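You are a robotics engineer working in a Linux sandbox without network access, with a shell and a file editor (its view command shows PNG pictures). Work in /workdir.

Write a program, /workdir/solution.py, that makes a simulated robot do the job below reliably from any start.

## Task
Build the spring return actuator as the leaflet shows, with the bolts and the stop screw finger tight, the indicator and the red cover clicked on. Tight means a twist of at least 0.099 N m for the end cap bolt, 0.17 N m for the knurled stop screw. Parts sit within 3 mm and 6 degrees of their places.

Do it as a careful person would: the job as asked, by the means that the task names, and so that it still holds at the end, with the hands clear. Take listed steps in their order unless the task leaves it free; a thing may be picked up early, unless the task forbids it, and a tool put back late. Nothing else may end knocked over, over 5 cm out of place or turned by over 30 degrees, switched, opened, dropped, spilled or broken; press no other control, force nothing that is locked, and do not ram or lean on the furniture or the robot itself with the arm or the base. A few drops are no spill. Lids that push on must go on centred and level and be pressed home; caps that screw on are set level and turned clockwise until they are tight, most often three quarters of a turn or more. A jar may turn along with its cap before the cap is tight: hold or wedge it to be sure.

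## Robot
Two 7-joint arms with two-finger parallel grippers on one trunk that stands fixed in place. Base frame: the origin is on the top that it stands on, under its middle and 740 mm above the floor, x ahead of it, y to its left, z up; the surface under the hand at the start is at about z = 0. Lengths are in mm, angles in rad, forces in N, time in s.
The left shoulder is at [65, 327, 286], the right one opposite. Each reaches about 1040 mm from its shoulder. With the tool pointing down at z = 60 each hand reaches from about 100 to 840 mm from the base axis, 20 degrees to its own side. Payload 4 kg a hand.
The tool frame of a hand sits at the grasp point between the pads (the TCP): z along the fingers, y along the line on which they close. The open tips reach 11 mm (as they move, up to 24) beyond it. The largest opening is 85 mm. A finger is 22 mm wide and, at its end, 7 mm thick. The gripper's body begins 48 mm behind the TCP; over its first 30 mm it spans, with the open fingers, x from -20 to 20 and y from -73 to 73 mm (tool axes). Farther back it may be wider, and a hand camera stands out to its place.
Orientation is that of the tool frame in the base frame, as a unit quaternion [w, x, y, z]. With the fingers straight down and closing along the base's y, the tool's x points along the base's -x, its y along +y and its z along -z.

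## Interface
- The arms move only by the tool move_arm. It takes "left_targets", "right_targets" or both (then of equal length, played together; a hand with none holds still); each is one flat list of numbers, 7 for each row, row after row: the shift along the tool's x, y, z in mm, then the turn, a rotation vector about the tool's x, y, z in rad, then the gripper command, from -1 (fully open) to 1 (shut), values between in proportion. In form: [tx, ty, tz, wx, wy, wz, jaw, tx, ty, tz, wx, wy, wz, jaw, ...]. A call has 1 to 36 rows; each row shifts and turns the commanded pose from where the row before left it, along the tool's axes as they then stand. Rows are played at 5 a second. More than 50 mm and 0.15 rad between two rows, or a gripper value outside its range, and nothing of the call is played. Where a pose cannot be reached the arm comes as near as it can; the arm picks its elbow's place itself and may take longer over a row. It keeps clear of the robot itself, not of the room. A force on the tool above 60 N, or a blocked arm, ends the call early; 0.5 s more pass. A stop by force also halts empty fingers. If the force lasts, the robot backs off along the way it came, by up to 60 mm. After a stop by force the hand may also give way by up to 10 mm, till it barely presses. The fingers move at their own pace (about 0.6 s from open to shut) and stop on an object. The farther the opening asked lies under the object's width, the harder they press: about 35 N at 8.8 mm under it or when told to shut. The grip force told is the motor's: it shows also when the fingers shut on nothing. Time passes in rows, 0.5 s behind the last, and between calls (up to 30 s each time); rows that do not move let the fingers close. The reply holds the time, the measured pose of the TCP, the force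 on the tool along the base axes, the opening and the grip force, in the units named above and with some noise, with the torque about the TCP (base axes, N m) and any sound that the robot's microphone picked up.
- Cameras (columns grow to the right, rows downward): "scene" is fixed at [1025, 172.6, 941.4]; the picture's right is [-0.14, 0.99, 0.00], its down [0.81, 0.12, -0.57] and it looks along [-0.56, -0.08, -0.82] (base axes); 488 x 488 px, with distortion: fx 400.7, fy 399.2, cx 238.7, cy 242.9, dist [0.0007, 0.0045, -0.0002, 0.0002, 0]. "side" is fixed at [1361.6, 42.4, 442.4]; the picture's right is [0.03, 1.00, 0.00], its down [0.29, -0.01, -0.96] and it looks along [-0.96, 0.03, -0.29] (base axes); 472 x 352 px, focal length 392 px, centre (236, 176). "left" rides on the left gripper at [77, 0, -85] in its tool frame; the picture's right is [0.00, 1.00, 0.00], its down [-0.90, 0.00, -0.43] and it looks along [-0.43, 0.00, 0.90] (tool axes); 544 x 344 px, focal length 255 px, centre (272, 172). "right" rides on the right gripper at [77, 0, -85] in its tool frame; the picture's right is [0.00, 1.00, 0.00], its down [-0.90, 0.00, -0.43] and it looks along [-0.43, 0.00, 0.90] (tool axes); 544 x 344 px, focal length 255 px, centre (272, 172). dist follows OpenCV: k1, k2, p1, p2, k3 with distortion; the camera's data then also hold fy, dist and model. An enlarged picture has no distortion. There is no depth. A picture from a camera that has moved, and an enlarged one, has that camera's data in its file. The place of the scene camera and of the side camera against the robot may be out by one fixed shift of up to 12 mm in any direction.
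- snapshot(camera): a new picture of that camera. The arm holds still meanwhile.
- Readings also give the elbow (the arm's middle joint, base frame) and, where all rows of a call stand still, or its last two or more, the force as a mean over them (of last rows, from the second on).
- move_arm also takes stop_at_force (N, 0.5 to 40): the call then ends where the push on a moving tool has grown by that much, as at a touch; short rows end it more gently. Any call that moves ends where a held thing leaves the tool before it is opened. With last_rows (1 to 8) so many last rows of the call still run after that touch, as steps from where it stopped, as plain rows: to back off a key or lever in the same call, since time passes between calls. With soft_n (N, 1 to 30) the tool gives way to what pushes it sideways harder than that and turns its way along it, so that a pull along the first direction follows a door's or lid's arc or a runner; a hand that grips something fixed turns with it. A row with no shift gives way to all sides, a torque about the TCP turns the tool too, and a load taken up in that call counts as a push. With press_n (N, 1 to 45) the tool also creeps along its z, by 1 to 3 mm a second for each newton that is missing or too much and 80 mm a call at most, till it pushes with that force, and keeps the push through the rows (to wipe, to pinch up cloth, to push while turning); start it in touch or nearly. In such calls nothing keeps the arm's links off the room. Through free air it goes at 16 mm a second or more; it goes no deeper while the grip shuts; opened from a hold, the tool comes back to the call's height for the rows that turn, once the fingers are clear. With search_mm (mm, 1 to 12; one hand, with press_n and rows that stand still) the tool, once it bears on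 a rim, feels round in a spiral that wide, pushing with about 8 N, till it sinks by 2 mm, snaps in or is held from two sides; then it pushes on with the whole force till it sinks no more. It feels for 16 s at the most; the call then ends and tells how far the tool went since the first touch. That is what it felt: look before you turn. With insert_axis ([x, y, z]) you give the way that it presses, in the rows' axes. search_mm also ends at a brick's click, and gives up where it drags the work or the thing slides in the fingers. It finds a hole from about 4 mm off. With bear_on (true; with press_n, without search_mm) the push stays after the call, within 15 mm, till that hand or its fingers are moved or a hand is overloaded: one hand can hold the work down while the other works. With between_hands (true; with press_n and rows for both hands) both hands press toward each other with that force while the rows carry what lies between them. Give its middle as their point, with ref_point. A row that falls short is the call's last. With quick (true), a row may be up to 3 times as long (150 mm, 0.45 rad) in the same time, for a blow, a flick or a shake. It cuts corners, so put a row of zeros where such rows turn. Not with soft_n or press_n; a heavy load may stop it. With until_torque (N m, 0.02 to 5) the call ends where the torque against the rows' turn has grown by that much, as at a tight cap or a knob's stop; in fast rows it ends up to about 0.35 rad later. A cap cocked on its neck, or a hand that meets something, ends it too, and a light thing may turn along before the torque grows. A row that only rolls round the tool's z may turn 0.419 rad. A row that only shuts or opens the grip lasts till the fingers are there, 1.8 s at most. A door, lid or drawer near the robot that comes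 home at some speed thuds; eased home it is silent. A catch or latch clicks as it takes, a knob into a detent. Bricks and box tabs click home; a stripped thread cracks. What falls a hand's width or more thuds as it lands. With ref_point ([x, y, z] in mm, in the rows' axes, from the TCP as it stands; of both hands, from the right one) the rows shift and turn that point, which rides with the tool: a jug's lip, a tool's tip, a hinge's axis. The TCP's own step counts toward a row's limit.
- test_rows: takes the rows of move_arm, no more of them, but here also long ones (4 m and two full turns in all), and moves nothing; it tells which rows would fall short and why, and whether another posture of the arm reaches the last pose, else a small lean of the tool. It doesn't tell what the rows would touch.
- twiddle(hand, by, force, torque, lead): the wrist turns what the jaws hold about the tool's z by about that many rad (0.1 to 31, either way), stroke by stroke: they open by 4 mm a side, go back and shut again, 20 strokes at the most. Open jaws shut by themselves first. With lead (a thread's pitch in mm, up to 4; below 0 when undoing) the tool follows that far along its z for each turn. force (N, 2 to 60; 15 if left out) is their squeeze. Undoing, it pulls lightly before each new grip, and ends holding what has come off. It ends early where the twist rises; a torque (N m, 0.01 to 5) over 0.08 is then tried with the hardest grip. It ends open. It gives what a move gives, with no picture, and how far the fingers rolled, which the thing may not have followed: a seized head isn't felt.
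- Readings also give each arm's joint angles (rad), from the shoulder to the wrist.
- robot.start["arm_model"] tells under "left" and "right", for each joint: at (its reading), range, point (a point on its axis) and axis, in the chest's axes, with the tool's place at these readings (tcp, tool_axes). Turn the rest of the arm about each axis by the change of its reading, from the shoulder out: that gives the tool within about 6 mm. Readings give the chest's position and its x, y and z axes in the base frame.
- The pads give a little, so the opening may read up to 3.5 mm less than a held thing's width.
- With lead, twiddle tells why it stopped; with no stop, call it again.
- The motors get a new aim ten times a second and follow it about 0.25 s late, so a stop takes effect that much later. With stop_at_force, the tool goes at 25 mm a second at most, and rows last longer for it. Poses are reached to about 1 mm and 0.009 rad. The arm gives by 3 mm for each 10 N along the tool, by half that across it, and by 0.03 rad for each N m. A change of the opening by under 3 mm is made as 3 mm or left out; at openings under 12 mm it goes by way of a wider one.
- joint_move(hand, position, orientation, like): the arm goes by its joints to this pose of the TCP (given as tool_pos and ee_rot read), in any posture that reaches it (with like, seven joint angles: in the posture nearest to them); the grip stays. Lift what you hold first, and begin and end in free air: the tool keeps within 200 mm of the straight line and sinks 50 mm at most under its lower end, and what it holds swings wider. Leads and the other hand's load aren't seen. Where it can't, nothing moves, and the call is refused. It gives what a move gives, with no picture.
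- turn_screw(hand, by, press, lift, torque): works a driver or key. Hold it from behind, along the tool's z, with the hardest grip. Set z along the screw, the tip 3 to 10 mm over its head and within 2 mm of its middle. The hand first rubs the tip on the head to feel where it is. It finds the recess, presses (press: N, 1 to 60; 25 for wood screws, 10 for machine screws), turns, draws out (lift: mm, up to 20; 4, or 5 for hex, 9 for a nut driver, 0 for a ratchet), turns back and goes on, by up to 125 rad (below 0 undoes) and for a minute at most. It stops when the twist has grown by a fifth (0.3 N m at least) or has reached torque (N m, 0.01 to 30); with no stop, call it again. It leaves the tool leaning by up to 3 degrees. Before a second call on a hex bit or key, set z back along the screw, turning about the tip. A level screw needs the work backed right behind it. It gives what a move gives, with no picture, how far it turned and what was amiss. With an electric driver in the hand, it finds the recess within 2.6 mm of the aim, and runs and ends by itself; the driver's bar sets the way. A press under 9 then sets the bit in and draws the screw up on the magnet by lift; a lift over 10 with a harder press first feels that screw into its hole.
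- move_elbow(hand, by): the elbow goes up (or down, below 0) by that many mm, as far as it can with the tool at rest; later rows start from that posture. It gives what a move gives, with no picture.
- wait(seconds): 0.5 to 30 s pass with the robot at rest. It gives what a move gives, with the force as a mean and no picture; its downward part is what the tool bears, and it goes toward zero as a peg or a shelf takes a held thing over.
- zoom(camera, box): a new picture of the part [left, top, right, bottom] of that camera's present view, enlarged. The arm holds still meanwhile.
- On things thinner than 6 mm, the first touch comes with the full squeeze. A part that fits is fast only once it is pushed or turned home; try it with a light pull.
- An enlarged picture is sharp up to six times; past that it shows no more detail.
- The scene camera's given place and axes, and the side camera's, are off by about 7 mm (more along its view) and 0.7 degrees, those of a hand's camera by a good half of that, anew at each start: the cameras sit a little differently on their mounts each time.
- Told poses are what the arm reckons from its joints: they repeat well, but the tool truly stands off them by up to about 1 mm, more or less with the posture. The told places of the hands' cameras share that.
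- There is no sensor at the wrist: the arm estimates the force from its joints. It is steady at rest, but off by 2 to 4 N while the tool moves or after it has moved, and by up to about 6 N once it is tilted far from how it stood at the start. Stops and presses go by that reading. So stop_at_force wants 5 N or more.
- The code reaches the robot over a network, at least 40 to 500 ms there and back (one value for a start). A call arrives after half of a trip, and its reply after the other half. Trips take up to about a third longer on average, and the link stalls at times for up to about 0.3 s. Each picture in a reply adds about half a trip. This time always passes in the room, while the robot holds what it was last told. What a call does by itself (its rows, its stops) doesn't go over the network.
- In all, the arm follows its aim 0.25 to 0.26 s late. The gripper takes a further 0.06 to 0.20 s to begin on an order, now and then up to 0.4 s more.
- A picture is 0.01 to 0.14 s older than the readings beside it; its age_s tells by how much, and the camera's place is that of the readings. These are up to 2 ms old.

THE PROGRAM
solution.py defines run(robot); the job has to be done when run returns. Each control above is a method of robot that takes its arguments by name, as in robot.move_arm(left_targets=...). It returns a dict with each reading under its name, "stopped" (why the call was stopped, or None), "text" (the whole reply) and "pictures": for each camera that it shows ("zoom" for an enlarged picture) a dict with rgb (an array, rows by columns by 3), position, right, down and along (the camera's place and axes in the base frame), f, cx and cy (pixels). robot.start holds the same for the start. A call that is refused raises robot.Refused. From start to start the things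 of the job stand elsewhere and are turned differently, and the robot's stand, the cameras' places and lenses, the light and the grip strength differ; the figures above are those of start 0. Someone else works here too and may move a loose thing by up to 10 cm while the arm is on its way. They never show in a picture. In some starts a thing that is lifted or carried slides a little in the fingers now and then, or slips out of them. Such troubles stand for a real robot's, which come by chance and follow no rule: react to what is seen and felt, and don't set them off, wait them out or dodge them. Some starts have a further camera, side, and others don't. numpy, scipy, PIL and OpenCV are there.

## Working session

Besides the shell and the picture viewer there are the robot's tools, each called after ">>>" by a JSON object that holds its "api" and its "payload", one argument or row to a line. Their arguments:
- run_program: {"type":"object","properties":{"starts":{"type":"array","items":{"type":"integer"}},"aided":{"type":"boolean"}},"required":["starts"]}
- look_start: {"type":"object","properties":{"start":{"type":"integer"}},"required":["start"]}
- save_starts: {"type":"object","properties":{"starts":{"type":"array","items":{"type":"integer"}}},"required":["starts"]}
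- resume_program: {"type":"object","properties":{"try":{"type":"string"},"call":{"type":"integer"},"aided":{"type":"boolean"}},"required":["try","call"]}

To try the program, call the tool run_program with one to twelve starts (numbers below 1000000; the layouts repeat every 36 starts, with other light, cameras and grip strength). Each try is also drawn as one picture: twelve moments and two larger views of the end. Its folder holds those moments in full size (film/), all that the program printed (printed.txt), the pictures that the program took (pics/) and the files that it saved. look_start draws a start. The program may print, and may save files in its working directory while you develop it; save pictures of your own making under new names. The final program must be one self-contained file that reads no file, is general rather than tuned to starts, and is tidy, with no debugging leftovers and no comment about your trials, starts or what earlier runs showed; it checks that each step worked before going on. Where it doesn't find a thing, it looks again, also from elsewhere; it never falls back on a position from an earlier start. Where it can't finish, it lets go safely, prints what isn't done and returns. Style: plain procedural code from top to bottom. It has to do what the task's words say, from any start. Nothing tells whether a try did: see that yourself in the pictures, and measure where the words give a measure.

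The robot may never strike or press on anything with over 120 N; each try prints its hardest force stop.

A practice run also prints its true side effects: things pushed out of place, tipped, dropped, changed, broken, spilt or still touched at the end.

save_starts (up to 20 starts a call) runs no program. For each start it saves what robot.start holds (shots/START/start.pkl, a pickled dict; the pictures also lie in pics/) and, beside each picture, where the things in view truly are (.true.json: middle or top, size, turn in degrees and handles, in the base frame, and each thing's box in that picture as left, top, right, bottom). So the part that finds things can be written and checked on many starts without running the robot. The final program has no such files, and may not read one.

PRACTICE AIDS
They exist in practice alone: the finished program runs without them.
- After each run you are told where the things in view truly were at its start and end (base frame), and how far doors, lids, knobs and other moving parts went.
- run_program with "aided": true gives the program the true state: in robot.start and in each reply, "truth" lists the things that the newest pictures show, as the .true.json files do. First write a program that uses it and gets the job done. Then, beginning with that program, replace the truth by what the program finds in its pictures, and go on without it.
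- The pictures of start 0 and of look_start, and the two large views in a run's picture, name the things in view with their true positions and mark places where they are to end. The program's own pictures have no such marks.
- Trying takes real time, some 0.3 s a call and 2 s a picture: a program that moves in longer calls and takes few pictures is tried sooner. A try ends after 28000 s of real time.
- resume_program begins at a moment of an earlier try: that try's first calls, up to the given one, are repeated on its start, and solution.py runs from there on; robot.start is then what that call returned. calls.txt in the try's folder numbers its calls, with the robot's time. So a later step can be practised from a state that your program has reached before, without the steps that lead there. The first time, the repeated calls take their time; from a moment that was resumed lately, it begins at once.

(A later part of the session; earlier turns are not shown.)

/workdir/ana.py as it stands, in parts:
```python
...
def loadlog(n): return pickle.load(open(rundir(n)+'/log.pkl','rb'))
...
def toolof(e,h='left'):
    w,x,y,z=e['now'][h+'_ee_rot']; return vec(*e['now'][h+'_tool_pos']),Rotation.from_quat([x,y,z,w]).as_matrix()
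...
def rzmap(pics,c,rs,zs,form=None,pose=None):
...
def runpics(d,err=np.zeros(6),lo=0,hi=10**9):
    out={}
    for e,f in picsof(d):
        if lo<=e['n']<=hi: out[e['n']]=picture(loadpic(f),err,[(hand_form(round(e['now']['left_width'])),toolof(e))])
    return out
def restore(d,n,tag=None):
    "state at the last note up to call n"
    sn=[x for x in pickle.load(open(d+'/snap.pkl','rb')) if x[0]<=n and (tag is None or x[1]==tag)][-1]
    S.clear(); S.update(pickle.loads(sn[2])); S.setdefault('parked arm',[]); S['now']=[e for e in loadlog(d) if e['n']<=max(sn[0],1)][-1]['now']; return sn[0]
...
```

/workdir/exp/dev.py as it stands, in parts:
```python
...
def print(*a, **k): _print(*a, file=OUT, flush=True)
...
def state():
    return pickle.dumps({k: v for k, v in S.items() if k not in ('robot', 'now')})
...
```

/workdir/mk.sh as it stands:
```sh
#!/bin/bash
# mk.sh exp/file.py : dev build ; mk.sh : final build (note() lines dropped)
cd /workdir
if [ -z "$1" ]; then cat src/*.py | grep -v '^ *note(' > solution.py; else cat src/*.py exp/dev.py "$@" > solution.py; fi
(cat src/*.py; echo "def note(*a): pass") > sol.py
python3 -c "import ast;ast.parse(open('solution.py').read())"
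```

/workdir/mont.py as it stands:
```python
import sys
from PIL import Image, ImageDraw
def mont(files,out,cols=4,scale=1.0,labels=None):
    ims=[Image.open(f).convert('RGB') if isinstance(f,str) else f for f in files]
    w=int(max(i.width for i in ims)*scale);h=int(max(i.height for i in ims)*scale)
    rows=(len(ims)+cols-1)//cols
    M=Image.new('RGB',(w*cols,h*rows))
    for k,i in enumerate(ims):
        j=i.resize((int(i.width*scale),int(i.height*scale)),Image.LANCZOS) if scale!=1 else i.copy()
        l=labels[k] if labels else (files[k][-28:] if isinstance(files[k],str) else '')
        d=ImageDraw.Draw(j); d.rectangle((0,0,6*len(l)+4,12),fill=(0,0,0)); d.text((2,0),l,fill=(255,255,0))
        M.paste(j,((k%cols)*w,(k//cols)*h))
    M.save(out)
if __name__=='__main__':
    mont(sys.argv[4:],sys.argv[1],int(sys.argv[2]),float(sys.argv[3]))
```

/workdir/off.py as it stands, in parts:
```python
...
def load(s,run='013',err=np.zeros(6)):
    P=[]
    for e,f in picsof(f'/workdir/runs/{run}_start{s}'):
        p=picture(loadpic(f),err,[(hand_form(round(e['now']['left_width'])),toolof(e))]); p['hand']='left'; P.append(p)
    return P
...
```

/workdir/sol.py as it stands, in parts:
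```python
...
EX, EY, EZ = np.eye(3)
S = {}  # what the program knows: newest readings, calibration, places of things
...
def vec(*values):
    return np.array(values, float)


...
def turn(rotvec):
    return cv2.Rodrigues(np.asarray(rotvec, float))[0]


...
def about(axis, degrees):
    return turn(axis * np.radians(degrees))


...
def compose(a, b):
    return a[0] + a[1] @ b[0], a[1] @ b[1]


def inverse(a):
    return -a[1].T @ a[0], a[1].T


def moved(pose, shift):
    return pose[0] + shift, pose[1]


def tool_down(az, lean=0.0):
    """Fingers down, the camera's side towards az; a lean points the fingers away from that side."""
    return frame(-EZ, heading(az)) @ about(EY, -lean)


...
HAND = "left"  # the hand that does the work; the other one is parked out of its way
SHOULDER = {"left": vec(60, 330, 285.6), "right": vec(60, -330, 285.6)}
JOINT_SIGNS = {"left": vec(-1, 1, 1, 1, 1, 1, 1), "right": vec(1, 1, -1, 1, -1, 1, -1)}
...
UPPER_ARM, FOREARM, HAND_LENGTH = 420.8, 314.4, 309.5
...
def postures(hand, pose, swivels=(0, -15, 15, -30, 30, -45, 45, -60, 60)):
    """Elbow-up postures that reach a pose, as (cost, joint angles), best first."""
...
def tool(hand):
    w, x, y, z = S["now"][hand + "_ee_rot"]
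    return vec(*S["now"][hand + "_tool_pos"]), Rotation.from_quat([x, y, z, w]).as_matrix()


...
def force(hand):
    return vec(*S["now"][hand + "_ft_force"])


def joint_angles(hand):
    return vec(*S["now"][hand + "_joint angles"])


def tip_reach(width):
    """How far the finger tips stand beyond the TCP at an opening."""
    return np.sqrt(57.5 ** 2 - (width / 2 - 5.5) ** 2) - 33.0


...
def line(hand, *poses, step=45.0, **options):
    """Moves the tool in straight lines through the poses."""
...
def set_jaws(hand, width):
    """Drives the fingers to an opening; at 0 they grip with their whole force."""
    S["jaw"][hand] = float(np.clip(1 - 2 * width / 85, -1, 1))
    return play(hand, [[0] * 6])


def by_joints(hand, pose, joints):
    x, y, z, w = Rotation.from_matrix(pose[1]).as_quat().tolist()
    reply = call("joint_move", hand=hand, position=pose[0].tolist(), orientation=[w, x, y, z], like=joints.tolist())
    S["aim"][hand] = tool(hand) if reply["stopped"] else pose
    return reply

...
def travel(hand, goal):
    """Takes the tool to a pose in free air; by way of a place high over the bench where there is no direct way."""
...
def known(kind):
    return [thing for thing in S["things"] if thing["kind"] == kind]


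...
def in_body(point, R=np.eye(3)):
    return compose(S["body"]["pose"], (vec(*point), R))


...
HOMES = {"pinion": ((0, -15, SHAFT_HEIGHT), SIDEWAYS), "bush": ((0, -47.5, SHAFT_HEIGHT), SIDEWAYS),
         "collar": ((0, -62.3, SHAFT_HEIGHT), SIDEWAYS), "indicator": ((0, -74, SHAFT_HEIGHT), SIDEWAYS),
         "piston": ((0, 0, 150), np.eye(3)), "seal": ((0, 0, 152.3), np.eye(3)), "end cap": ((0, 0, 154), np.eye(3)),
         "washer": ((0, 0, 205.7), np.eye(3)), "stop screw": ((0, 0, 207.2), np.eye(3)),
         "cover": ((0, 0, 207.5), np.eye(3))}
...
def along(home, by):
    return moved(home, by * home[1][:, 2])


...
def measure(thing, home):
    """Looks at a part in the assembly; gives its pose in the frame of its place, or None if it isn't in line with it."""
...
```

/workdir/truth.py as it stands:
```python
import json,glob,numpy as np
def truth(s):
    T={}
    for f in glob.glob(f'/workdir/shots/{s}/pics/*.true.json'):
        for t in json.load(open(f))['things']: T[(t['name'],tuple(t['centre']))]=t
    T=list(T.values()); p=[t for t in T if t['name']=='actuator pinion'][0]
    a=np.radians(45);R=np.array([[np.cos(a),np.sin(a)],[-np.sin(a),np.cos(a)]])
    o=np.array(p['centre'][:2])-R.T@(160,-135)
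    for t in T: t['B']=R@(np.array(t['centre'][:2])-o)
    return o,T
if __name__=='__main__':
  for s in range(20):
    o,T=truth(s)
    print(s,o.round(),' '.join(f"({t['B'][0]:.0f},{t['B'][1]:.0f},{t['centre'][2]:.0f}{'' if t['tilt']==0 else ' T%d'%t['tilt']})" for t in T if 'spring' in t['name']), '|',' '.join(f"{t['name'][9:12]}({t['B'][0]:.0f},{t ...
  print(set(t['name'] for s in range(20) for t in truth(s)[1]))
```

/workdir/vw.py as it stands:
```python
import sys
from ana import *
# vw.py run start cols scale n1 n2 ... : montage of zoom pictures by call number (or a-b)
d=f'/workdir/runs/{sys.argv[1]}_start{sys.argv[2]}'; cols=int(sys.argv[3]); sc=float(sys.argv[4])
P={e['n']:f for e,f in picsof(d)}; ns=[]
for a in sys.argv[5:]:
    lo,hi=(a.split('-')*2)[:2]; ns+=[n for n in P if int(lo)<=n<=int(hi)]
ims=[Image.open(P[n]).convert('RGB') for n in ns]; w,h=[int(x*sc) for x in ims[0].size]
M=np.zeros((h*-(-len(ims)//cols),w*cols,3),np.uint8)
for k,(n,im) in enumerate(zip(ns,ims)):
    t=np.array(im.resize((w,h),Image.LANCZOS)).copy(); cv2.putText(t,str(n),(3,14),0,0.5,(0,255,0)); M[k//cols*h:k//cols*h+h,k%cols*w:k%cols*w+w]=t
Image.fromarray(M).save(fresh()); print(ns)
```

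```bash
cd /workdir; python3 lg.py 017 6 120 150 bush; python3 lg.py 017 6 204 226 bush;  python3 lg.py 017 6 285 320 indic; python3 lg.py 017 9 99 122 bush
```

```text
120 209 move [217.5, -147.6, 122.0] L10 w 33.2 F [1, -1, 1] 
122 zoom  n bush[-0.9, -104.7, 98.6] y0 T90
123 212 move [-0.0, -111.0, 118.7] L10 w 33.2 F [0, 0, 1] 
124 215 move [0.1, -73.6, 119.2] L10 w 33.2 F [0, 1, 1] st9  the force on the tool changed by as muc
125 218 move [-0.1, -68.3, 120.7] L7 w 33.2 F [1, -27, -6] pr30 
126 234 move [-0.3, -69.7, 118.3] L14 w 33.2 F [5, -6, 2] pr30 se3 
127 236 move [-2.7, -117.7, 114.7] L15 w 33.2 F [0, 1, 1] 
128 238 move [-1.9, -117.8, 175.4] L15 w 33.2 F [0, -2, 0] 
130 240 move [0.7, -124.2, 118.4] L10 w 33.2 F [0, -1, 2] 
131 zoom  n bush[-0.2, -104.0, 98.6] y0 T86
132 241 move [-0.1, -111.2, 118.1] L10 w 33.2 F [1, -2, 1] 
133 244 move [0.1, -75.8, 119.2] L10 w 33.2 F [1, -2, 1] st9  the force on the tool changed by as muc
134 252 move [-0.6, -65.2, 120.9] L3 w 33.2 F [1, -2, 0] pr30 se4 it sank and bears again, or is held from
135 254 move [-1.1, -115.8, 119.6] L3 w 33.2 F [-1, 0, 2] 
136 256 move [-0.5, -116.3, 180.8] L3 w 33.2 F [0, -1, 1] 
138 258 move [-0.1, -124.2, 118.6] L9 w 33.2 F [0, -1, 0] 
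139 zoom  n bush[-0.2, -104.0, 100.6] y0 T101
140 259 move [-0.6, -111.2, 118.3] L9 w 33.2 F [0, -2, 1] 
141 261 move [-0.4, -97.2, 118.6] L9 w 33.2 F [1, 1, 1] st9 the force on the tool changed by as much
142 265 move [-0.1, -65.1, 121.1] L1 w 33.2 F [2, -2, 1] pr30 se5 it sank and bears again, or is held from
143 267 move [-0.5, -115.3, 120.4] L1 w 33.2 F [0, 1, 1] 
144 268 move [-0.5, -115.1, 121.2] L1 w 33.2 F [0, 1, 1] 
146 271 move [218.1, -148.7, 88.5] L10 w 33.2 F [-1, -1, 1] 
147 272 move [218.2, -147.5, 57.1] L10 w 33.2 F [-1, 0, 2] 
148 274 move [218.1, -147.8, 43.8] L10 w 33.2 F [0, -1, 3] st6 the force on the tool changed by as much
149 275 move [218.1, -147.8, 43.7] L10 w 39.2 F [0, -1, 2] 
150 277 move [217.4, -154.9, 88.6] L10 w 39.2 F [0, 0, 1] 
204 408 move [-0.4, -110.7, 112.2] L10 w 33.6 F [-1, -1, 2] 
205 411 move [0.3, -70.5, 114.9] L10 w 33.6 F [1, 3, 4] st9  the force on the tool changed by as muc
206 414 move [-0.4, -65.1, 116.1] L7 w 33.6 F [0, -28, -1] pr30 
207 415 move [0.6, -61.6, 115.5] L8 w 38.0 F [1, -21, 1] 
208 416 move [-1.0, -61.9, 155.1] L9 w 40.0 F [1, -12, -9] 
209 418 move [-0.3, -59.3, 217.2] L10 w 40.0 F [0, -2, 1] 
211 425 move [69.6, -48.6, 218.3] L20 w 85.2 F [-1, 0, 2] 
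212 zoom  n bush[-0.8, -49.6, 99.6] y-180 T89
215 430 move [34.6, -109.3, 218.2] L20 w 21.2 F [0, 0, 1] 
217 433 move [-0.3, -95.0, 119.1] L20 w 21.2 F [-2, -1, 1] 
218 434 move [-0.3, -78.6, 119.2] L19 w 21.2 F [-1, -9, -1] st12 
219 437 move [-0.4, -77.2, 120.2] L18 w 21.2 F [1, -25, -4] pr25 
220 438 move [-0.7, -83.9, 117.7] L20 w 21.2 F [0, -1, 1] 
221 439 move [-0.4, -84.9, 147.9] L20 w 21.2 F [0, -1, 0] 
223 442 move [-0.4, -117.7, 215.3] L20 w 85.2 F [0, -1, 0] 
224 zoom  n bush[-0.1, -48.9, 99.6] y-179 T87
285 zoom  or cap[-0.9, -104.7, 99.6] y-1 T91
286 550 move [-4.8, -95.2, 117.7] L15 w 37.2 F [1, -2, 2] 
287 551 move [-5.0, -79.5, 117.5] L15 w 37.2 F [0, -7, -1] st9 
288 553 move [-4.9, -77.2, 118.2] L15 w 37.2 F [12, -34, -8] pr42 
289 554 move [-5.4, -66.1, 117.5] L15 w 39.2 F [0, -2, 1] the force on the tool passed its limit a
290 556 move [-16.4, -63.0, 161.8] L15 w 43.6 F [1, 0, 1] 
291 558 move [-16.4, -62.7, 221.6] L15 w 43.6 F [-1, 0, 1] 
293 561 move [-1.0, -95.4, 167.2] L20 w 84.8 F [-1, 0, 2] 
294 zoom  or cap[0.6, -77.9, 99.6] y5 T94
297 567 move [60.4, -110.3, 216.8] L20 w 0.0 F [-1, -1, 1] 
299 570 move [-0.1, -119.6, 119.0] L20 w 0.0 F [-1, -1, 1] 
300 572 move [-0.1, -101.4, 120.0] L19 w 0.0 F [-1, -9, 0] st12 
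301 575 move [0.8, -99.1, 120.8] L13 w 0.0 F [-1, -3, 2] pr45 the arm was blocked; the commanded pose 
302 576 move [0.0, -118.4, 120.4] L13 w 0.0 F [1, 1, 2] 
303 577 move [0.4, -118.9, 150.6] L13 w 0.0 F [0, -1, 0] 
305 580 move [-0.3, -93.8, 166.4] L20 w 0.0 F [0, 0, 2] 
306 581 move [-0.6, -94.0, 167.1] L20 w 85.2 F [0, -1, 1] 
307 zoom  or cap[-0.1, -75.7, 98.6] y0 T90
310 587 move [60.8, -109.6, 215.7] L20 w 0.0 F [0, -2, 2] 
312 591 move [-0.0, -117.2, 119.2] L20 w 0.0 F [0, -1, 1] 
313 593 move [0.1, -101.1, 119.0] L19 w 0.0 F [1, -9, 0] st12 
314 595 move [0.7, -98.9, 120.5] L13 w 0.0 F [0, -4, 2] pr45 the arm was blocked; the commanded pose 
315 596 move [-0.4, -118.2, 120.1] L13 w 0.0 F [-1, -1, 1] 
316 598 move [0.3, -118.3, 150.5] L13 w 0.0 F [0, 0, 0] 
318 600 move [-0.1, -94.1, 166.2] L20 w 0.0 F [0, -1, 1] 
319 602 move [-0.2, -94.0, 166.4] L20 w 85.2 F [0, -1, 1] 
320 zoom  or cap[0.6, -75.0, 98.6] y0 T90
99 zoom  n bush[1.1, -106.8, 99.1] y0 T90
100 177 move [-0.0, -112.2, 115.1] L10 w 33.2 F [-1, 1, 0] 
101 180 move [-0.3, -73.3, 115.7] L10 w 33.2 F [-3, 3, 2] st9  the force on the tool changed by as muc
102 182 move [-0.1, -65.1, 116.8] L7 w 33.2 F [-2, -27, -6] pr30 
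103 184 move [0.1, -65.1, 116.7] L7 w 39.3 F [-1, 0, 0] 
104 186 move [-0.0, -62.7, 157.4] L8 w 39.3 F [-1, -10, -8] 
105 187 move [0.9, -57.3, 188.9] L10 w 39.3 F [-1, 2, -1] 
107 190 move [-0.1, -118.9, 216.6] L20 w 85.3 F [0, 3, -1] 
108 zoom  n bush[0.5, -51.0, 100.1] y0 T89
111 195 move [60.7, -83.4, 216.0] L20 w 21.2 F [-1, 1, 0] 
113 199 move [0.2, -96.6, 119.3] L20 w 21.2 F [0, 2, -1] 
114 201 move [0.1, -80.0, 119.8] L19 w 21.2 F [-1, -7, -3] st12 
115 203 move [-0.1, -79.0, 120.9] L17 w 21.2 F [-1, -23, -2] pr25 
116 204 move [-0.1, -80.9, 118.9] L20 w 21.2 F [0, 0, 0] 
117 205 move [0.3, -82.1, 147.9] L20 w 21.2 F [-1, 2, -1] 
119 208 move [-0.5, -119.4, 215.2] L20 w 84.8 F [0, 3, -1] 
120 zoom  n bush[0.5, -51.0, 100.1] y0 T88
```

```bash
cd /workdir; python3 - <<'E'
from ana import *
L=loadlog('runs/017_start3')
for e in L:
    if e['n'] in (748,749,750,761,762,188,189,190,428,429,430):
        print(e['n'],{k:(np.round(np.reshape(v,(-1,7)),2).tolist() if 'targets' in k and len(v)<50 else v if 'targets' not in k else len(v)//7) for k,v in e['args'].items()})
        print('   ',[l for l in e['text'].split('\n') if not l.startswith(('right','chest','left_joint','left_elbow','left_ee','clock'))])
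E
```

```text
188 {'left_targets': 8, 'press_n': 25, 'insert_axis': [0.34477218280861205, 7.413607302540074e-17, 0.9386863916992645]}
    ['left_tool_pos: [405.6, 167.9, 177.8]', 'left_ft_force: [-2.6, -1.0, 23.0]', 'left_mean force: [-2.21, -1.16, 20.77]', 'left_moment: [0.34, 0.34, -0.02]', 'left_width: 16.0', 'left_finger_force: 40.5', "left joints allow a turn about the tool's z of: [4.887, -3.491]"]
189 {'left_targets': [[0.0, 0.0, 0.0, 0.0, 0.0, 0.0, 0.48]]}
    ['left_tool_pos: [405.5, 167.9, 177.7]', 'left_ft_force: [1.1, -2.9, 1.2]', 'left_mean force: [1.25, -2.98, 1.21]', 'left_moment: [0.29, 0.14, -0.04]', 'left_width: 22.0', 'left_finger_force: 0.1', "left joints allow a turn about the tool's z of: [4.887, -3.491]"]
190 {'left_targets': [[0.0, 0.0, -10.0, 0.0, 0.0, 0.0, 0.48], [0.0, 0.0, -10.0, 0.0, 0.0, 0.0, 0.48], [-0.0, 0.0, -12.5, 0.0, 0.0, 0.0, 0.48], [-0.0, 0.0, -12.5, 0.0, 0.0, 0.0, 0.48]]}
    ['left_tool_pos: [420.6, 172.5, 208.8]', 'left_ft_force: [-0.1, -2.5, -0.2]', 'left_moment: [0.08, -0.07, -0.14]', 'left_width: 22.0', 'left_finger_force: 0.2', "left joints allow a turn about the tool's z of: [4.712, -3.491]"]
428 {'left_targets': 8, 'press_n': 30, 'insert_axis': [-0.0005272843867204707, 0.0, 0.999999860985578]}
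    ['left_tool_pos: [401.2, 165.7, 213.6]', 'left_ft_force: [-5.1, 0.9, 25.8]', 'left_mean force: [-4.89, 1.2, 21.78]', 'left_moment: [0.07, 0.31, 0.1]', 'left_width: 30.0', 'left_finger_force: 40.9', "left joints allow a turn about the tool's z of: [4.189, -4.363]"]
429 {'left_targets': [[0.0, 0.0, 0.0, 0.0, 0.0, 0.0, 0.16]]}
    ['left_tool_pos: [401.2, 165.6, 213.7]', 'left_ft_force: [0.8, -0.5, 0.2]', 'left_mean force: [0.62, -0.58, -0.5]', 'left_moment: [0.08, 0.15, 0.04]', 'left_width: 35.5', 'left_finger_force: 0.1', "left joints allow a turn about the tool's z of: [4.189, -4.363]"]
430 {'left_targets': [[0.0, 0.0, -10.0, 0.0, 0.0, 0.0, 0.16], [0.0, 0.0, -10.0, 0.0, 0.0, 0.0, 0.16], [-0.0, -0.0, -12.5, 0.0, 0.0, 0.0, 0.16], [-0.0, -0.0, -12.5, 0.0, 0.0, 0.0, 0.16]]}
    ['left_tool_pos: [400.3, 166.6, 245.1]', 'left_ft_force: [0.6, -1.4, -0.3]', 'left_moment: [0.2, 0.18, -0.02]', 'left_width: 35.5', 'left_finger_force: 0.1', "left joints allow a turn about the tool's z of: [3.142, -3.316]"]
748 {'left_targets': 8, 'press_n': 42, 'insert_axis': [0.0018471346857690996, 0.0, 0.9999982940452712]}
    ['left_tool_pos: [401.8, 165.2, 228.9]', 'left_ft_force: [-4.7, 2.6, 41.1]', 'left_mean force: [-4.32, 1.68, 31.85]', 'left_moment: [0.26, 0.45, 0.04]', 'left_width: 27.2', 'left_finger_force: 40.6', "left joints allow a turn about the tool's z of: [4.189, -4.363]", 'heard: snap']
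749 {'left_targets': [[0.0, 0.0, 0.0, 0.0, 0.0, 0.0, 0.2]]}
    ['left_tool_pos: [401.5, 165.4, 230.1]', 'left_ft_force: [1.7, -2.0, 0.7]', 'left_mean force: [1.7, -1.92, 0.91]', 'left_moment: [0.25, 0.3, -0.06]', 'left_width: 34.4', 'left_finger_force: 0.1', "left joints allow a turn about the tool's z of: [4.189, -3.316]", 'heard: pop']
750 {'left_targets': [[0.0, 0.0, -10.0, 0.0, 0.0, 0.0, 0.2], [0.0, 0.0, -10.0, 0.0, 0.0, 0.0, 0.2], [-0.0, -0.0, -12.5, 0.0, 0.0, 0.0, 0.2], [-0.0, -0.0, -12.5, 0.0, 0.0, 0.0, 0.2]]}
    ['left_tool_pos: [400.0, 166.3, 253.7]', 'left_ft_force: [1.7, -1.6, 0.0]', 'left_moment: [0.28, 0.19, -0.03]', 'left_width: 34.4', 'left_finger_force: 0.1', "left joints allow a turn about the tool's z of: [3.142, -3.316]"]
761 {'left_targets': 8, 'press_n': 45, 'insert_axis': [0.0, 0.0, 1.0]}
    ['left_tool_pos: [400.3, 166.1, 247.3]', 'left_ft_force: [-10.1, 4.2, 45.7]', 'left_mean force: [-8.43, 3.4, 38.07]', 'left_moment: [0.35, 0.51, 0.12]', 'left_width: 0.0', 'left_finger_force: 30.9', "left joints allow a turn about the tool's z of: [4.189, -3.316]", 'heard: snap']
762 {'left_targets': [[0.08, -0.02, -10.0, 0.0, 0.0, 0.0, 1.0], [0.08, -0.02, -10.0, 0.0, 0.0, 0.0, 1.0]]}
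    ['left_tool_pos: [400.4, 166.2, 247.8]', 'left_ft_force: [0.2, -0.8, 6.0]', 'left_moment: [0.08, 0.27, -0.14]', 'left_width: 0.0', 'left_finger_force: 31.3', "left joints allow a turn about the tool's z of: [4.189, -3.316]"]
```

```bash
cd /workdir
cat > res.py <<'E'
import sys,pickle,base64,zlib
d=f'/workdir/runs/{sys.argv[1]}_start{sys.argv[2]}'; n=int(sys.argv[3])
sn=[x for x in pickle.load(open(d+'/snap.pkl','rb')) if x[0]<=n][-1]; assert sn[0]==n,sn[:2]
now=[e for e in pickle.load(open(d+'/log.pkl','rb')) if e['n']==n][0]['now']
b=base64.b64encode(zlib.compress(pickle.dumps((sn[2],now)))).decode()
open('exp/state.py','w').write(f'''
import base64, zlib
def begin(robot):
    st, now = pickle.loads(zlib.decompress(base64.b64decode("{b}")))
    S.clear(); S.update(pickle.loads(st)); S["robot"], S["now"] = robot, now
''')
print(sn[:2],len(b))
E
python3 res.py 017 9 110; head -5 runs/017_start9/calls.txt | cut -c1-100; sed -n 108,112p runs/017_start9/calls.txt | cut -c1-100
python3 - <<'E'
from ana import *
L=loadlog('runs/017_start6')
for e in L:
    if e['n'] in (287,288,299,300,301,302,313,314):
        print(e['n'],e['now']['left_joint angles'],e['now']['left_moment'],e['now'].get('left_mean force'))
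restore('runs/017_start9',110)
for lean in (20,30,40,45,50,55,60,70):
    for roll in (0,20,-20):
        R=S['body']['pose'][1]@about(EY,roll)@tool_down(270,lean)
        p=in_body((0,-82,100))[0]-R[:,2]*24
        f=postures('left',(p,R)); print(lean,roll,f and (round(f[0][0],1),f[0][1]))
E
```

```text
(110, 'measured') 80992
1 4.2 s joint_move
2 8.5 s joint_move
3 12.3 s joint_move
4 16.0 s joint_move
5 16.1 s zoom
108 190.2 s zoom
109 193.0 s joint_move
110 193.1 s zoom
111 194.9 s move_arm
112 197.7 s joint_move
287 [0.822, 0.543, 0.026, 1.845, 0.353, 0.778, -0.271] [-0.25, -0.07, -0.1] [1.01, 0.41, 1.74]
288 [0.831, 0.499, 0.042, 1.93, 0.382, 0.665, -0.298] [-0.17, -0.07, -0.27] [25.72, -15.17, -7.63]
299 [0.644, 0.843, -0.021, 1.246, 0.058, 1.401, 0.101] [0.15, 0.17, -0.02] [-0.35, -1.12, 1.17]
300 [0.637, 0.794, -0.024, 1.342, 0.059, 1.34, 0.101] [0.16, -0.05, -0.13] [-0.35, -1.12, 1.17]
301 [0.621, 0.707, -0.035, 1.484, 0.061, 1.169, 0.103] [0.18, -0.08, -0.15] [16.2, -18.42, 2.96]
302 [0.63, 0.749, -0.035, 1.401, 0.059, 1.215, 0.099] [-0.17, 0.08, -0.07] [16.2, -18.42, 2.96]
313 [0.637, 0.794, -0.024, 1.344, 0.059, 1.339, 0.101] [0.17, 0.23, 0.08] [1.12, -1.17, 1.65]
314 [0.623, 0.705, -0.035, 1.489, 0.061, 1.164, 0.103] [0.17, 0.04, -0.06] [17.5, -18.68, 2.15]
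20 0 (np.float64(0.0), array([ 0.54,  0.7 , -0.  ,  1.54,  0.09,  1.24,  0.2 ]))
20 20 (np.float64(0.0), array([ 0.35,  0.79, -0.  ,  1.42, -0.15,  1.4 ,  0.55]))
20 -20 (np.float64(0.0), array([ 0.75,  0.7 , -0.  ,  1.62,  0.36,  1.21, -0.23]))
30 0 (np.float64(0.0), array([ 0.56,  0.83, -0.  ,  1.35,  0.11,  1.47,  0.18]))
30 20 (np.float64(0.0), array([ 0.4 ,  0.91, -0.  ,  1.23, -0.09,  1.61,  0.5 ]))
30 -20 (np.float64(0.0), array([ 0.74,  0.83,  0.  ,  1.42,  0.33,  1.44, -0.19]))
40 0 (np.float64(0.1), array([0.58, 0.97, 0.  , 1.16, 0.13, 1.7 , 0.17]))
40 20 (np.float64(0.7), array([ 0.45,  1.05,  0.  ,  1.04, -0.04,  1.82,  0.47]))
40 -20 (np.float64(0.0), array([ 0.72,  0.97, -0.  ,  1.22,  0.31,  1.66, -0.15]))
45 0 (np.float64(0.6), array([0.59, 1.05, 0.  , 1.06, 0.14, 1.81, 0.17]))
45 20 (np.float64(1.6), array([ 0.47,  1.12, -0.  ,  0.94, -0.01,  1.92,  0.46]))
45 -20 (np.float64(0.3), array([0.85, 1.06, 0.3 , 1.12, 0.12, 1.74, 0.02]))
50 0 (np.float64(1.6), array([ 0.59,  1.13, -0.  ,  0.95,  0.15,  1.92,  0.18]))
50 20 []
50 -20 (np.float64(1.1), array([0.82, 1.14, 0.29, 1.01, 0.12, 1.86, 0.02]))
55 0 []
55 20 []
55 -20 (np.float64(2.3), array([0.8 , 1.21, 0.28, 0.9 , 0.13, 1.97, 0.03]))
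60 0 []
60 20 []
60 -20 []
70 0 []
70 20 []
70 -20 []
```

```bash
cd /workdir; cat > tq2.py <<'E'
from ana import *
def torques(hand,q,point,F):
    R,reached,ax=np.eye(3),[SHOULDER[hand]],[]
    for k,a in enumerate(JOINT_SIGNS[hand]*q):
        ax.append((reached[-1],R@(EY if k%2 else EZ)))
        R=R@turn((EY if k%2 else EZ)*a)
        if k%2: reached.append(reached[-1]+R[:,2]*(UPPER_ARM,FOREARM,HAND_LENGTH)[k//2])
    com=reached[2]+R[:,2]*150
    return vec(*[(np.cross(point-p,F)+np.cross(com-p,-EZ*20))@a/1000 for p,a in ax])
for s in (9,6,3):
  restore(f'runs/017_start{s}',110); B=S['body']['pose']; print(s,B[0])
  P=in_body((0,-82,100))[0]; F=-B[1][:,1]*45
  for hand in ('left','right'):
    res=[]
    for yaw in range(-60,61,10):
      for lean in range(0,91,10):
        for roll in (0,180):
          R=B[1]@tool_down(270+yaw,lean)@about(EZ,roll); p=P-R[:,2]*24
          for c,q in postures(hand,(p,R),range(-90,91,15)):
            t=torques(hand,q,P,F); res.append((np.abs(t[4:]).max(),c,yaw,lean,roll,q,t))
    res.sort(key=lambda r:r[0]+0.15*r[1])
    for r in res[:3]: print(hand,round(r[0],1),round(r[1],1),*r[2:5],r[5],np.round(r[6],1))
E
python3 tq2.py
```

```text
9 [363.58 201.68  -0.09]
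left 9.3 1.2 -60 90 0 [1.2  1.39 0.25 1.21 0.68 1.85 0.53] [ -5.6   1.4  -0.8 -12.9   9.3  -9.2   0. ]
left 9.2 2.2 -50 80 0 [ 0.99  1.31 -0.    1.12  0.71  1.96  0.45] [ -5.6   1.7  -1.5 -11.2   7.7  -9.2   0. ]
left 9.3 1.9 -60 90 180 [ 1.2   1.39  0.25  1.21  0.68  1.85 -2.61] [ -5.6   1.4  -0.8 -12.9   9.3  -9.2   0. ]
right 2.1 0.8 0 90 0 [ 0.29  1.5  -0.25  0.86 -1.06  1.74 -0.8 ] [-26.6   7.4 -13.   -3.9  -2.1  -2.1   0. ]
right 2.1 1.3 0 90 180 [ 0.29  1.5  -0.25  0.86 -1.06  1.74  2.34] [-26.6   7.4 -13.   -3.9  -2.1  -2.1   0. ]
right 2.2 1.5 0 90 0 [ 0.38  1.49 -0.    0.86 -1.28  1.86 -0.75] [-26.6   8.4 -12.6  -0.6  -2.   -2.2   0. ]
6 [364.43 130.53   0.35]
left 9.9 2.8 -60 60 0 [ 0.81  1.17 -0.57  1.2   0.98  1.95  0.3 ] [-3.3  2.1 -0.2 -8.8  9.8 -9.9 -0. ]
left 10.0 3.5 40 40 0 [ 0.77  1.17  0.87  1.03 -0.78  1.96  0.07] [ -3.3   2.3  -4.   -9.6  -9.6 -10.    0. ]
left 10.2 2.5 -60 70 0 [ 0.98  1.24 -0.28  1.09  0.88  1.97  0.42] [ -3.3   2.4  -0.1  -9.1   8.9 -10.2   0. ]
right 2.2 0.8 0 90 0 [ 0.07  1.5  -0.5   0.99 -0.76  1.67 -0.8 ] [-24.4   4.7 -12.9  -8.5  -2.2  -2.1  -0. ]
right 2.2 1.4 0 90 180 [ 0.07  1.5  -0.5   0.99 -0.76  1.67  2.34] [-24.4   4.7 -12.9  -8.5  -2.2  -2.1  -0. ]
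right 2.3 0.8 0 90 0 [ 0.17  1.46 -0.25  0.99 -0.96  1.77 -0.71] [-24.4   5.8 -13.2  -5.6  -1.9  -2.3  -0. ]
3 [400.48 166.29   0.02]
left 10.2 0.7 50 0 0 [ 1.04  0.7   0.84  1.75 -0.61  0.98 -0.05] [ -5.6  -0.2  -5.9 -17.9  -9.2 -10.2  -0. ]
left 10.2 0.7 40 0 0 [ 1.04  0.7   0.84  1.75 -0.61  0.98  0.13] [ -5.6  -0.2  -5.9 -17.9  -9.2 -10.2  -0. ]
left 10.2 0.7 60 0 0 [ 1.04  0.7   0.84  1.75 -0.61  0.98 -0.22] [ -5.6  -0.2  -5.9 -17.9  -9.2 -10.2  -0. ]
right 2.1 2.3 0 90 0 [ 0.31  1.54  0.    0.7  -1.26  1.94 -0.84] [-26.6   8.1 -10.8  -0.5  -2.1  -2.    0. ]
right 2.2 1.4 0 90 0 [ 0.23  1.55 -0.25  0.7  -1.03  1.84 -0.88] [-26.6   7.3 -11.1  -3.8  -2.2  -1.9   0. ]
right 2.1 2.8 0 90 180 [ 0.31  1.54  0.    0.7  -1.26  1.94  2.31] [-26.6   8.1 -10.8  -0.5  -2.1  -2.    0. ]
```

```bash
cd /workdir; cat > exp/e9.py <<'E'
def stepwise(pose, axis, out, joints=None, steps=12):
    travel(HAND, moved(pose, (out + 15) * axis))
    if joints is not None:
        by_joints(HAND, moved(pose, (out + 15) * axis), joints)
    line(HAND, moved(pose, -3 * axis), step=4, stop_at_force=8)
    for k in range(steps):
        r = line(HAND, moved(S['aim'][HAND], -2 * axis))
        print(f"  cmd {(S['aim'][HAND][0]-pose[0])@axis:.1f} at {(tool(HAND)[0]-pose[0])@axis:.1f} F {force(HAND)@S['body']['pose'][1]} q {joint_angles(HAND)}", (r['stopped'] or '')[:60])
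        if r['stopped']: break
    line(HAND, moved(pose, (out + 15) * axis), step=10)
def build(done):
    thing = known('bush')[0]; home = in_body(*HOMES['bush']); axis = home[1][:, 2]
    for lean, sw in ((20, 0), (10, 60), (45, 0)):
        R = S['body']['pose'][1] @ tool_down(270, lean)
        edge = 11 * np.sign(R[:, 0] @ axis) * R[:, 0]
        pose = along(home, 11)[0] + edge - R[:, 2] * tip_reach(21), R
        set_jaws(HAND, 21)
        f = postures(HAND, moved(pose, 18 * axis), (sw,))
        print(lean, sw, f)
        stepwise(pose, axis, 3, f[0][1] if sw and f else None)
        measure(thing, home)
E
./mk.sh exp/state.py exp/e9.py
```

```text
(no output)
```

>>> {"api": "resume_program", "payload": {
  "try": "017_start9",
  "call": 110,
  "aided": true
}}

```text
start 9: the program ran to its end; ended at 288 s after 71 calls; force stops 0; side effects: none; picture: runs/018_start9/film.png
truly, at the start (base frame, mm): actuator pinion middle [573.0, 219.0, 19.0], turned 45.0 degrees; pinion bush middle [609.0, 265.0, 23.0], turned 45.0 degrees; thrust collar middle [650.0, 297.0, 21.0], turned 45.0 degrees; actuator piston middle [499.0, 138.0, 18.0], turned -171.0 degrees; return spring middle [411.0, 62.0, 19.0], turned 123.0 degrees; return spring middle [363.0, 70.0, 8.0], turned 44.0 degrees; return spring middle [299.0, -134.0, 19.0], turned 30.0 degrees; return spring middle [554.0, 55.0, 19.0], turned 66.0 degrees; return spring middle [42.0, -130.0, 19.0], turned 59.0 degrees; return spring middle [137.0, 159.0, 19.0], turned 122.0 degrees; end cap seal middle [138.0, 4.0, 17.0], turned 45.0 degrees; actuator end cap middle [217.0, 98.0, 26.0], turned 42.0 degrees; sealing washer middle [517.0, 331.0, 16.0], turned 45.0 degrees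; indicator cap middle [689.0, 335.0, 25.0], turned 45.0 degrees; end cap bolt middle [430.0, 345.0, 34.0], turned 45.0 degrees; end cap bolt middle [462.0, 378.0, 34.0], turned 45.0 degrees
truly, at the end (base frame, mm): actuator pinion middle [375.0, 191.0, 100.0], turned 45.0 degrees; pinion bush middle [397.0, 169.0, 100.0], turned 45.0 degrees; thrust collar middle [650.0, 297.0, 21.0], turned 45.0 degrees; actuator piston middle [499.0, 138.0, 18.0], turned -171.0 degrees; return spring middle [411.0, 62.0, 19.0], turned 123.0 degrees; return spring middle [363.0, 70.0, 8.0], turned 44.0 degrees; return spring middle [299.0, -134.0, 19.0], turned 30.0 degrees; return spring middle [554.0, 55.0, 19.0], turned 66.0 degrees; return spring middle [42.0, -130.0, 19.0], turned 59.0 degrees; return spring middle [137.0, 159.0, 19.0], turned 122.0 degrees; end cap seal middle [138.0, 4.0, 17.0], turned 45.0 degrees; actuator end cap middle [217.0, 98.0, 26.0], turned 42.0 degrees; sealing washer middle [517.0, 331.0, 16.0], turned 45.0 degrees; indicator cap middle [689.0, 335.0, 25.0], turned 45.0 degrees; end cap bolt middle [430.0, 345.0, 34.0], turned 45.0 degrees; end cap bolt middle [462.0, 378.0, 34.0], turned 45.0 degrees
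Not done: pinion, bush, collar, indicator, piston, springs, seal, end cap, bolts, washer, stop screw, cover.
```

```bash
cd /workdir; cut -c1-170 runs/018_start9/notes.txt
```

```text
20 0 [(np.float64(0.006897431558079269), array([0.54, 0.71, 0.  , 1.53, 0.09, 1.24, 0.2 ]))]
  cmd 1.5 at 3.4 F [-1.21 -2.61 -0.7 ] q [ 0.52  0.68 -0.02  1.59  0.1   1.2   0.19] 
  cmd -0.5 at 3.2 F [-0.78 -4.31  0.6 ] q [ 0.52  0.68 -0.02  1.59  0.1   1.2   0.19] 
  cmd -2.5 at 3.0 F [-1.14 -7.78 -0.2 ] q [ 0.52  0.67 -0.02  1.6   0.1   1.19  0.19] 
  cmd -4.5 at 2.9 F [ -0.65 -10.25  -1.2 ] q [ 0.52  0.67 -0.03  1.61  0.1   1.19  0.19] 
  cmd -6.5 at 2.6 F [  0.9  -14.92  -2.6 ] q [ 0.52  0.66 -0.03  1.62  0.1   1.18  0.19] 
  cmd -8.5 at 2.4 F [  0.61 -18.6   -3.9 ] q [ 0.52  0.66 -0.03  1.62  0.1   1.17  0.2 ] 
  cmd -10.5 at 2.3 F [  1.11 -21.36  -5.  ] q [ 0.52  0.66 -0.03  1.62  0.1   1.16  0.19] 
  cmd -12.5 at 2.1 F [ -0.24 -22.27  -4.2 ] q [ 0.52  0.65 -0.03  1.63  0.1   1.16  0.19] 
  cmd -14.5 at 2.1 F [ -0.38 -22.41  -3.8 ] q [ 0.52  0.65 -0.03  1.63  0.1   1.15  0.19] 
  cmd -16.5 at 1.9 F [ -1.09 -22.84  -3.3 ] q [ 0.51  0.64 -0.03  1.64  0.1   1.14  0.19] 
  cmd -18.5 at 1.7 F [ -2.22 -23.54  -2.2 ] q [ 0.51  0.64 -0.03  1.65  0.1   1.14  0.2 ] 
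  cmd -20.5 at 1.6 F [ -2.01 -23.62  -1.4 ] q [ 0.51  0.64 -0.03  1.65  0.1   1.13  0.2 ] 
[133 t=219] measured bush [0.45 0.9  3.72] [-0.02 -0.21  0.  ] 0.51
10 60 [(np.float64(2.623067634174394), array([ 1.22,  1.01,  1.35,  1.71, -0.87,  1.39,  1.1 ]))]
  cmd 0.4 at 2.0 F [-2.34 -3.04 -1.4 ] q [ 1.25  0.91  1.31  1.8  -0.79  1.29  1.09] 
  cmd -1.6 at 1.8 F [-1.56 -6.64 -2.7 ] q [ 1.25  0.91  1.31  1.81 -0.79  1.29  1.09] 
  cmd -3.6 at 1.7 F [ -2.06 -10.96  -3.3 ] q [ 1.25  0.9   1.31  1.81 -0.79  1.29  1.09] 
  cmd -5.6 at 1.2 F [ -1.5 -12.8  -3.7] q [ 1.25  0.9   1.31  1.82 -0.79  1.28  1.09] 
  cmd -7.6 at 0.8 F [ -1.65 -17.18  -4.8 ] q [ 1.26  0.9   1.31  1.83 -0.79  1.27  1.1 ] 
  cmd -9.6 at 0.4 F [ -2.   -19.37  -5.8 ] q [ 1.26  0.89  1.31  1.83 -0.79  1.27  1.1 ] 
  cmd -11.6 at 0.2 F [ -2.93 -23.4   -6.2 ] q [ 1.26  0.89  1.31  1.84 -0.8   1.26  1.11] 
  cmd -13.6 at -0.1 F [ -3.5 -27.5  -5. ] q [ 1.26  0.88  1.31  1.84 -0.8   1.26  1.11] 
  cmd -15.6 at -0.4 F [ -2.08 -28.21  -5.4 ] q [ 1.26  0.88  1.31  1.85 -0.8   1.25  1.12] 
  cmd -17.6 at -0.5 F [ -0.67 -28.78  -5.6 ] q [ 1.27  0.88  1.31  1.85 -0.8   1.25  1.12] 
  cmd -19.6 at -0.6 F [  0.6  -29.06  -5.7 ] q [ 1.27  0.87  1.32  1.86 -0.81  1.24  1.13] 
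  cmd -21.6 at -0.9 F [  1.59 -29.49  -5.5 ] q [ 1.27  0.87  1.32  1.87 -0.81  1.23  1.13] 
[157 t=253] measured bush [-0.27  1.96  0.88] [ 0.41 -0.03 -0.  ] 0.57
45 0 [(np.float64(0.5435148634185427), array([0.59, 1.06, 0.  , 1.04, 0.14, 1.81, 0.17]))]
  cmd -1.7 at 0.1 F [-1.98 -1.27  1.8 ] q [ 0.57  1.03 -0.02  1.14  0.16  1.76  0.16] 
  cmd -3.7 at -0.0 F [-1.42 -4.52 -0.8 ] q [ 0.57  1.02 -0.02  1.14  0.16  1.75  0.16] 
  cmd -5.7 at -0.2 F [-1.21 -9.4  -1.6 ] q [ 0.57  1.02 -0.02  1.15  0.16  1.74  0.16] 
  cmd -7.7 at -0.3 F [ -0.51 -11.81   0.  ] q [ 0.57  1.02 -0.02  1.15  0.16  1.74  0.16] 
  cmd -9.7 at -0.1 F [ -0.58 -16.26  -0.1 ] q [ 0.57  1.01 -0.02  1.16  0.16  1.73  0.16] 
  cmd -11.7 at -0.1 F [ -0.02 -18.67  -0.2 ] q [ 0.57  1.01 -0.02  1.16  0.16  1.73  0.16] 
  cmd -13.7 at -0.3 F [ -0.38 -22.41  -0.9 ] q [ 0.57  1.   -0.02  1.17  0.16  1.72  0.16] 
  cmd -15.7 at -1.1 F [ -1.87 -23.33   1.  ] q [ 0.57  0.99 -0.02  1.19  0.16  1.7   0.16] 
  cmd -17.7 at -1.1 F [ -1.8  -23.83   2.3 ] q [ 0.57  0.99 -0.02  1.19  0.16  1.69  0.16] 
  cmd -19.7 at -1.2 F [ -1.16 -25.03   3.2 ] q [ 0.57  0.98 -0.03  1.2   0.16  1.69  0.15] 
  cmd -21.7 at -1.3 F [ -3.07 -25.52   4.  ] q [ 0.57  0.98 -0.02  1.21  0.16  1.68  0.15] 
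  cmd -23.7 at -1.4 F [ -2.72 -27.43   5.6 ] q [ 0.57  0.98 -0.03  1.21  0.16  1.67  0.15] 
[180 t=281] measured bush [0.01 0.61 0.38] [ 0.25  0.11 -0.  ] 0.50
Not done: pinion, bush, collar, indicator, piston, springs, seal, end cap, bolts, washer, stop screw, cover.
real 90 cpu 4
```

```bash
cd /workdir
python3 - <<'E'
from ana import *
from truth import truth
import collections
print(collections.Counter(tuple(truth(s)[0].round(-1)) for s in range(20)))
for s in range(20):
    for t in truth(s)[1]:
        if 'cover' in t['name'] or 'screw' in t['name']: print(s,t)
    if s>3: break
for st,ns in ((3,(766,768,778,780)),(17,(792,794,804,806))):
    d=f'runs/017_start{st}'; restore(d,ns[-1]); P=runpics(d,S['camera_error'],ns[0]-2,ns[-1]); print(list(P)); pics=list(P.values())
    c=S['body']['pose'][0]
    print(rzmap(pics,c,np.arange(9,16,0.1),np.arange(203,230,0.2)+c[2]),c)
E
```

```text
Counter({(np.float64(360.0), np.float64(200.0)): 9, (np.float64(360.0), np.float64(130.0)): 9, (np.float64(400.0), np.float64(170.0)): 2})
[766, 768, 778, 780]
[(0.87, 14.0, 222.4), (0.51, 12.6, 224.2), (0.49, 14.1, 209.4), (0.47, 14.3, 205.2), (0.39, 15.1, 210.6), (0.38, 15.3, 218.0), (0.38, 13.3, 203.0), (0.28, 14.5, 226.2), (0.26, 15.9, 220.6), (0.23, 10.3, 203.0)] [400.48 166.29   0.02]
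[792, 794, 804, 806]
[(0.89, 14.0, 222.4), (0.55, 12.5, 224.0), (0.51, 14.2, 209.4), (0.49, 14.3, 205.2), (0.43, 15.0, 204.6), (0.41, 12.9, 226.2), (0.35, 15.8, 211.4), (0.23, 11.7, 219.6), (0.23, 10.5, 203.0), (0.21, 15.9, 224.4)] [365.47 131.28  -0.18]
```

```bash
cd /workdir; grep -h "inspected cover\|bias cover\|slide cover\|hover cover" runs/017_start{3,6,8,17}/notes.txt | cut -c1-140; python3 - <<'E'
from ana import *
for st,n in ((3,732),(17,758),(8,720)):
    d=f'runs/017_start{st}'; restore(d,n); P=runpics(d,S['camera_error'],n-5,n); print(list(P)); pics=list(P.values())
    c=known('cover')[0]['pose'][0]
    best=None
    for dx in (-1,-.5,0,.5,1):
      for dy in (-1,-.5,0,.5,1):
        r=rzmap(pics,c+vec(dx,dy,0),np.arange(12,15,0.2),np.arange(-2,20,0.3))
        if best is None or r[0][0]>best[0][0][0]: best=r,dx,dy
    print(best[0][:5],best[1:],c)
E
```

```text
[732 t=2159] inspected cover B[  53.28 -126.4    -1.9 ] T0.0 z@-138 x@-45.5 0.96 0.95
[735 t=2165] hover cover [ 0.1  -0.16 -0.  ] 0.98 0.96
[737 t=2167] hover cover [-0.08  0.12  0.  ] 0.98 0.96
[740 t=2171] bias cover [ 0.    0.25 -0.3 ] [ 0.72 -0.    0.  ] 27.60
[745 t=2178] slide cover [0.   0.04 1.08] [ 0.02 -0.    0.  ] 0.86 0.97
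[933 t=2454] inspected cover B[ 38.22 114.81  -2.71] T0.0 z@3 x@-45.9 0.91 0.91
[937 t=2468] hover cover [-0.12 -0.34  0.  ] 0.89 0.91
[939 t=2469] hover cover [-0.08 -0.08  0.  ] 0.88 0.91
[942 t=2473] bias cover [-0.23 -0.23  0.45] [-0.71  0.71 -0.  ] 28.00
[947 t=2484] slide cover [-0.14 -0.14 -0.77] [-0.16  0.16  0.  ] 0.85 0.91
[720 t=2084] inspected cover B[391.86   8.99  -1.85] T0.0 z@-160 x@-45.4 0.97 0.96
[724 t=2098] hover cover [ 0.55 -0.1  -0.  ] 0.97 0.97
[726 t=2100] hover cover [ 0.04 -0.02  0.  ] 0.96 0.97
[729 t=2104] bias cover [0.11 0.   0.08] [-0.    0.01  0.  ] 28.00
[734 t=2111] slide cover [-0.17 -0.    0.05] [-0.    0.46 -0.  ] 0.94 0.67
[758 t=2180] inspected cover B[472.29 -25.87  -2.07] T0.0 z@142 x@-45.6 0.94 0.89
[762 t=2190] hover cover [0.01 0.49 0.  ] 0.97 0.94
[764 t=2191] hover cover [-0.01 -0.09  0.  ] 0.96 0.94
[767 t=2195] bias cover [-0.22  0.22 -0.03] [ 0.36  0.36 -0.  ] 27.50
[771 t=2201] slide cover [-0.01  0.01  0.55] [-0.15 -0.15  0.  ] 0.81 0.92
[729, 732]
[(0.84, 14.0, 13.6), (0.65, 12.4, 15.1), (0.48, 14.0, 0.4), (0.16, 14.2, 5.8)] (0, 0) [527.51 114.52  -1.88]
[754, 758]
[(0.78, 14.0, 13.3), (0.63, 12.6, 15.1), (0.44, 14.2, 0.4)] (0, 0) [718.79 445.74  -2.25]
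[715, 717, 720]
[(0.57, 14.0, 13.6), (0.45, 12.4, 15.1), (0.3, 14.0, 0.4), (0.1, 14.2, 6.4)] (0, 0) [635.93 484.56  -1.65]
```

```bash
cd /workdir; grep -h "!!\|Trying\|not there" runs/016_start13/notes.txt | cut -c1-150 | head -20; python3 - <<'E'
from ana import *
import glob
for d in sorted(glob.glob('runs/01[567]_*')):
    L=loadlog(d); restore(d,10**9); B=S['body']['pose']; t0=None
    for a,e in zip(L,L[1:]):
        if e['held'] and not a['held']: t0=a['now']['clock']; p0=compose(inverse(B),toolof(a))[0]
        if e['held'] and ('held thing left' in (e['stopped'] or '') or 'thud' in e['text']): print(d,e['n'],e['name'],e['held'][0],'dt',round(e['now']['clock']-t0,1),'from',p0,'at',compose(inverse(B),toolof(e))[0])
E
grep -h " slide " runs/01[567]*/notes.txt | python3 -c "
import sys,re
for l in sys.stdin:
    v=[float(x) for x in re.findall(r'-?\d+\.\d*',l.split('slide')[1])]
    if sum(x*x for x in v[:3])**.5>2.0 or sum(x*x for x in v[3:6])**.5>4: print(l.strip()[:110])
"
```

```text
   !! [169] move_arm ['heard: snap'] stopped in row 8 (left hand): it sank and bears again, or is held from two sides; the commanded pose is now the m
   !! [249] joint_move ['heard: thud'] stopped (left hand): the held thing left the tool; the commanded pose is now the measured one
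Trying again: a move was cut short (stopped (left hand): the held thing left the tool; the commanded pose is now the measured one).
   !! [439] joint_move [] stopped (left hand): the held thing left the tool; the commanded pose is now the measured one
Trying again: a move was cut short (stopped (left hand): the held thing left the tool; the commanded pose is now the measured one).
Trying again: the seal can't be gripped where it lies.
Trying again: the seal can't be gripped where it lies.
Trying again: the seal can't be gripped where it lies.
Trying again: the seal can't be gripped where it lies.
Trying again: the seal can't be gripped where it lies.
Trying again: the seal can't be gripped where it lies.
Trying again: the seal can't be gripped where it lies.
runs/016_start13 249 joint_move spring dt 7.1 from [-402.45  -81.56   50.47] at [-135.98  -67.66  212.77]
runs/016_start13 439 joint_move seal dt 3.8 from [-299.81  -27.88   37.27] at [-165.84  -76.23  174.07]
runs/016_start9 228 move_arm piston dt 1.5 from [  77.12 -161.8    60.85] at [  77.19 -162.16  107.75]
runs/017_start13 191 move_arm indicator dt 1.9 from [  0.72 -79.62 118.88] at [  0.72 -79.19 168.98]
[162 t=294] slide indicator [ 0.   -4.67  0.37] [-1.89 -0.01 -0.28] 0.53 0.61
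[192 t=356] slide piston [0.15 0.35 1.59] [ 4.02 -4.18  6.1 ] 0.66 0.63
[199 t=374] slide piston [0.32 0.57 1.54] [ 5.67 -5.84  6.78] 0.56 0.63
[383 t=689] slide seal [ 0.04  0.83 -3.1 ] [0.   0.47 0.13] 0.59 0.45
[139 t=268] slide collar [-2.5   0.01 -0.01] [ 0.   0.3 -0. ] 0.54 0.55
[166 t=311] slide indicator [ 0.06 -4.76  0.41] [0.26 0.02 0.97] 0.87 0.83
[296 t=579] slide spring [-0.19  0.   -4.72] [-0.   -0.09  0.  ] 0.73 0.78
[259 t=593] slide indicator [ 1.02 -1.75 -0.2 ] [ 0.17  0.16 -1.33] 0.78 0.72
[106 t=201] slide bush [ 0.65 -0.   -0.03] [-0.   -6.12  0.  ] 0.50 0.59
[114 t=222] slide bush [ 0.98 -0.   -0.11] [-0.01 -7.11  0.  ] 0.52 0.59
[307 t=602] slide spring [ 0.23 -0.   -5.3 ] [-0.   -1.16 -0.  ] 0.65 0.88
[479 t=888] slide seal [ 0.   -0.59  2.15] [-0.    0.57  0.15] 0.44 0.87
[505 t=930] slide end cap [ 0.17 -0.3  -4.24] [-0.22 -0.13  0.07] 0.67 0.55
[128 t=258] slide collar [-2.25  0.01  0.35] [ 0.01  3.45 -0.  ] 0.57 0.52
[310 t=583] slide spring [ 0.22  0.13 -2.7 ] [ 0.25 -0.43  0.  ] 0.62 0.74
[437 t=807] slide end cap [ 1.72  0.47 -6.6 ] [ 0.54 -1.97  0.15] 0.22 0.69
```

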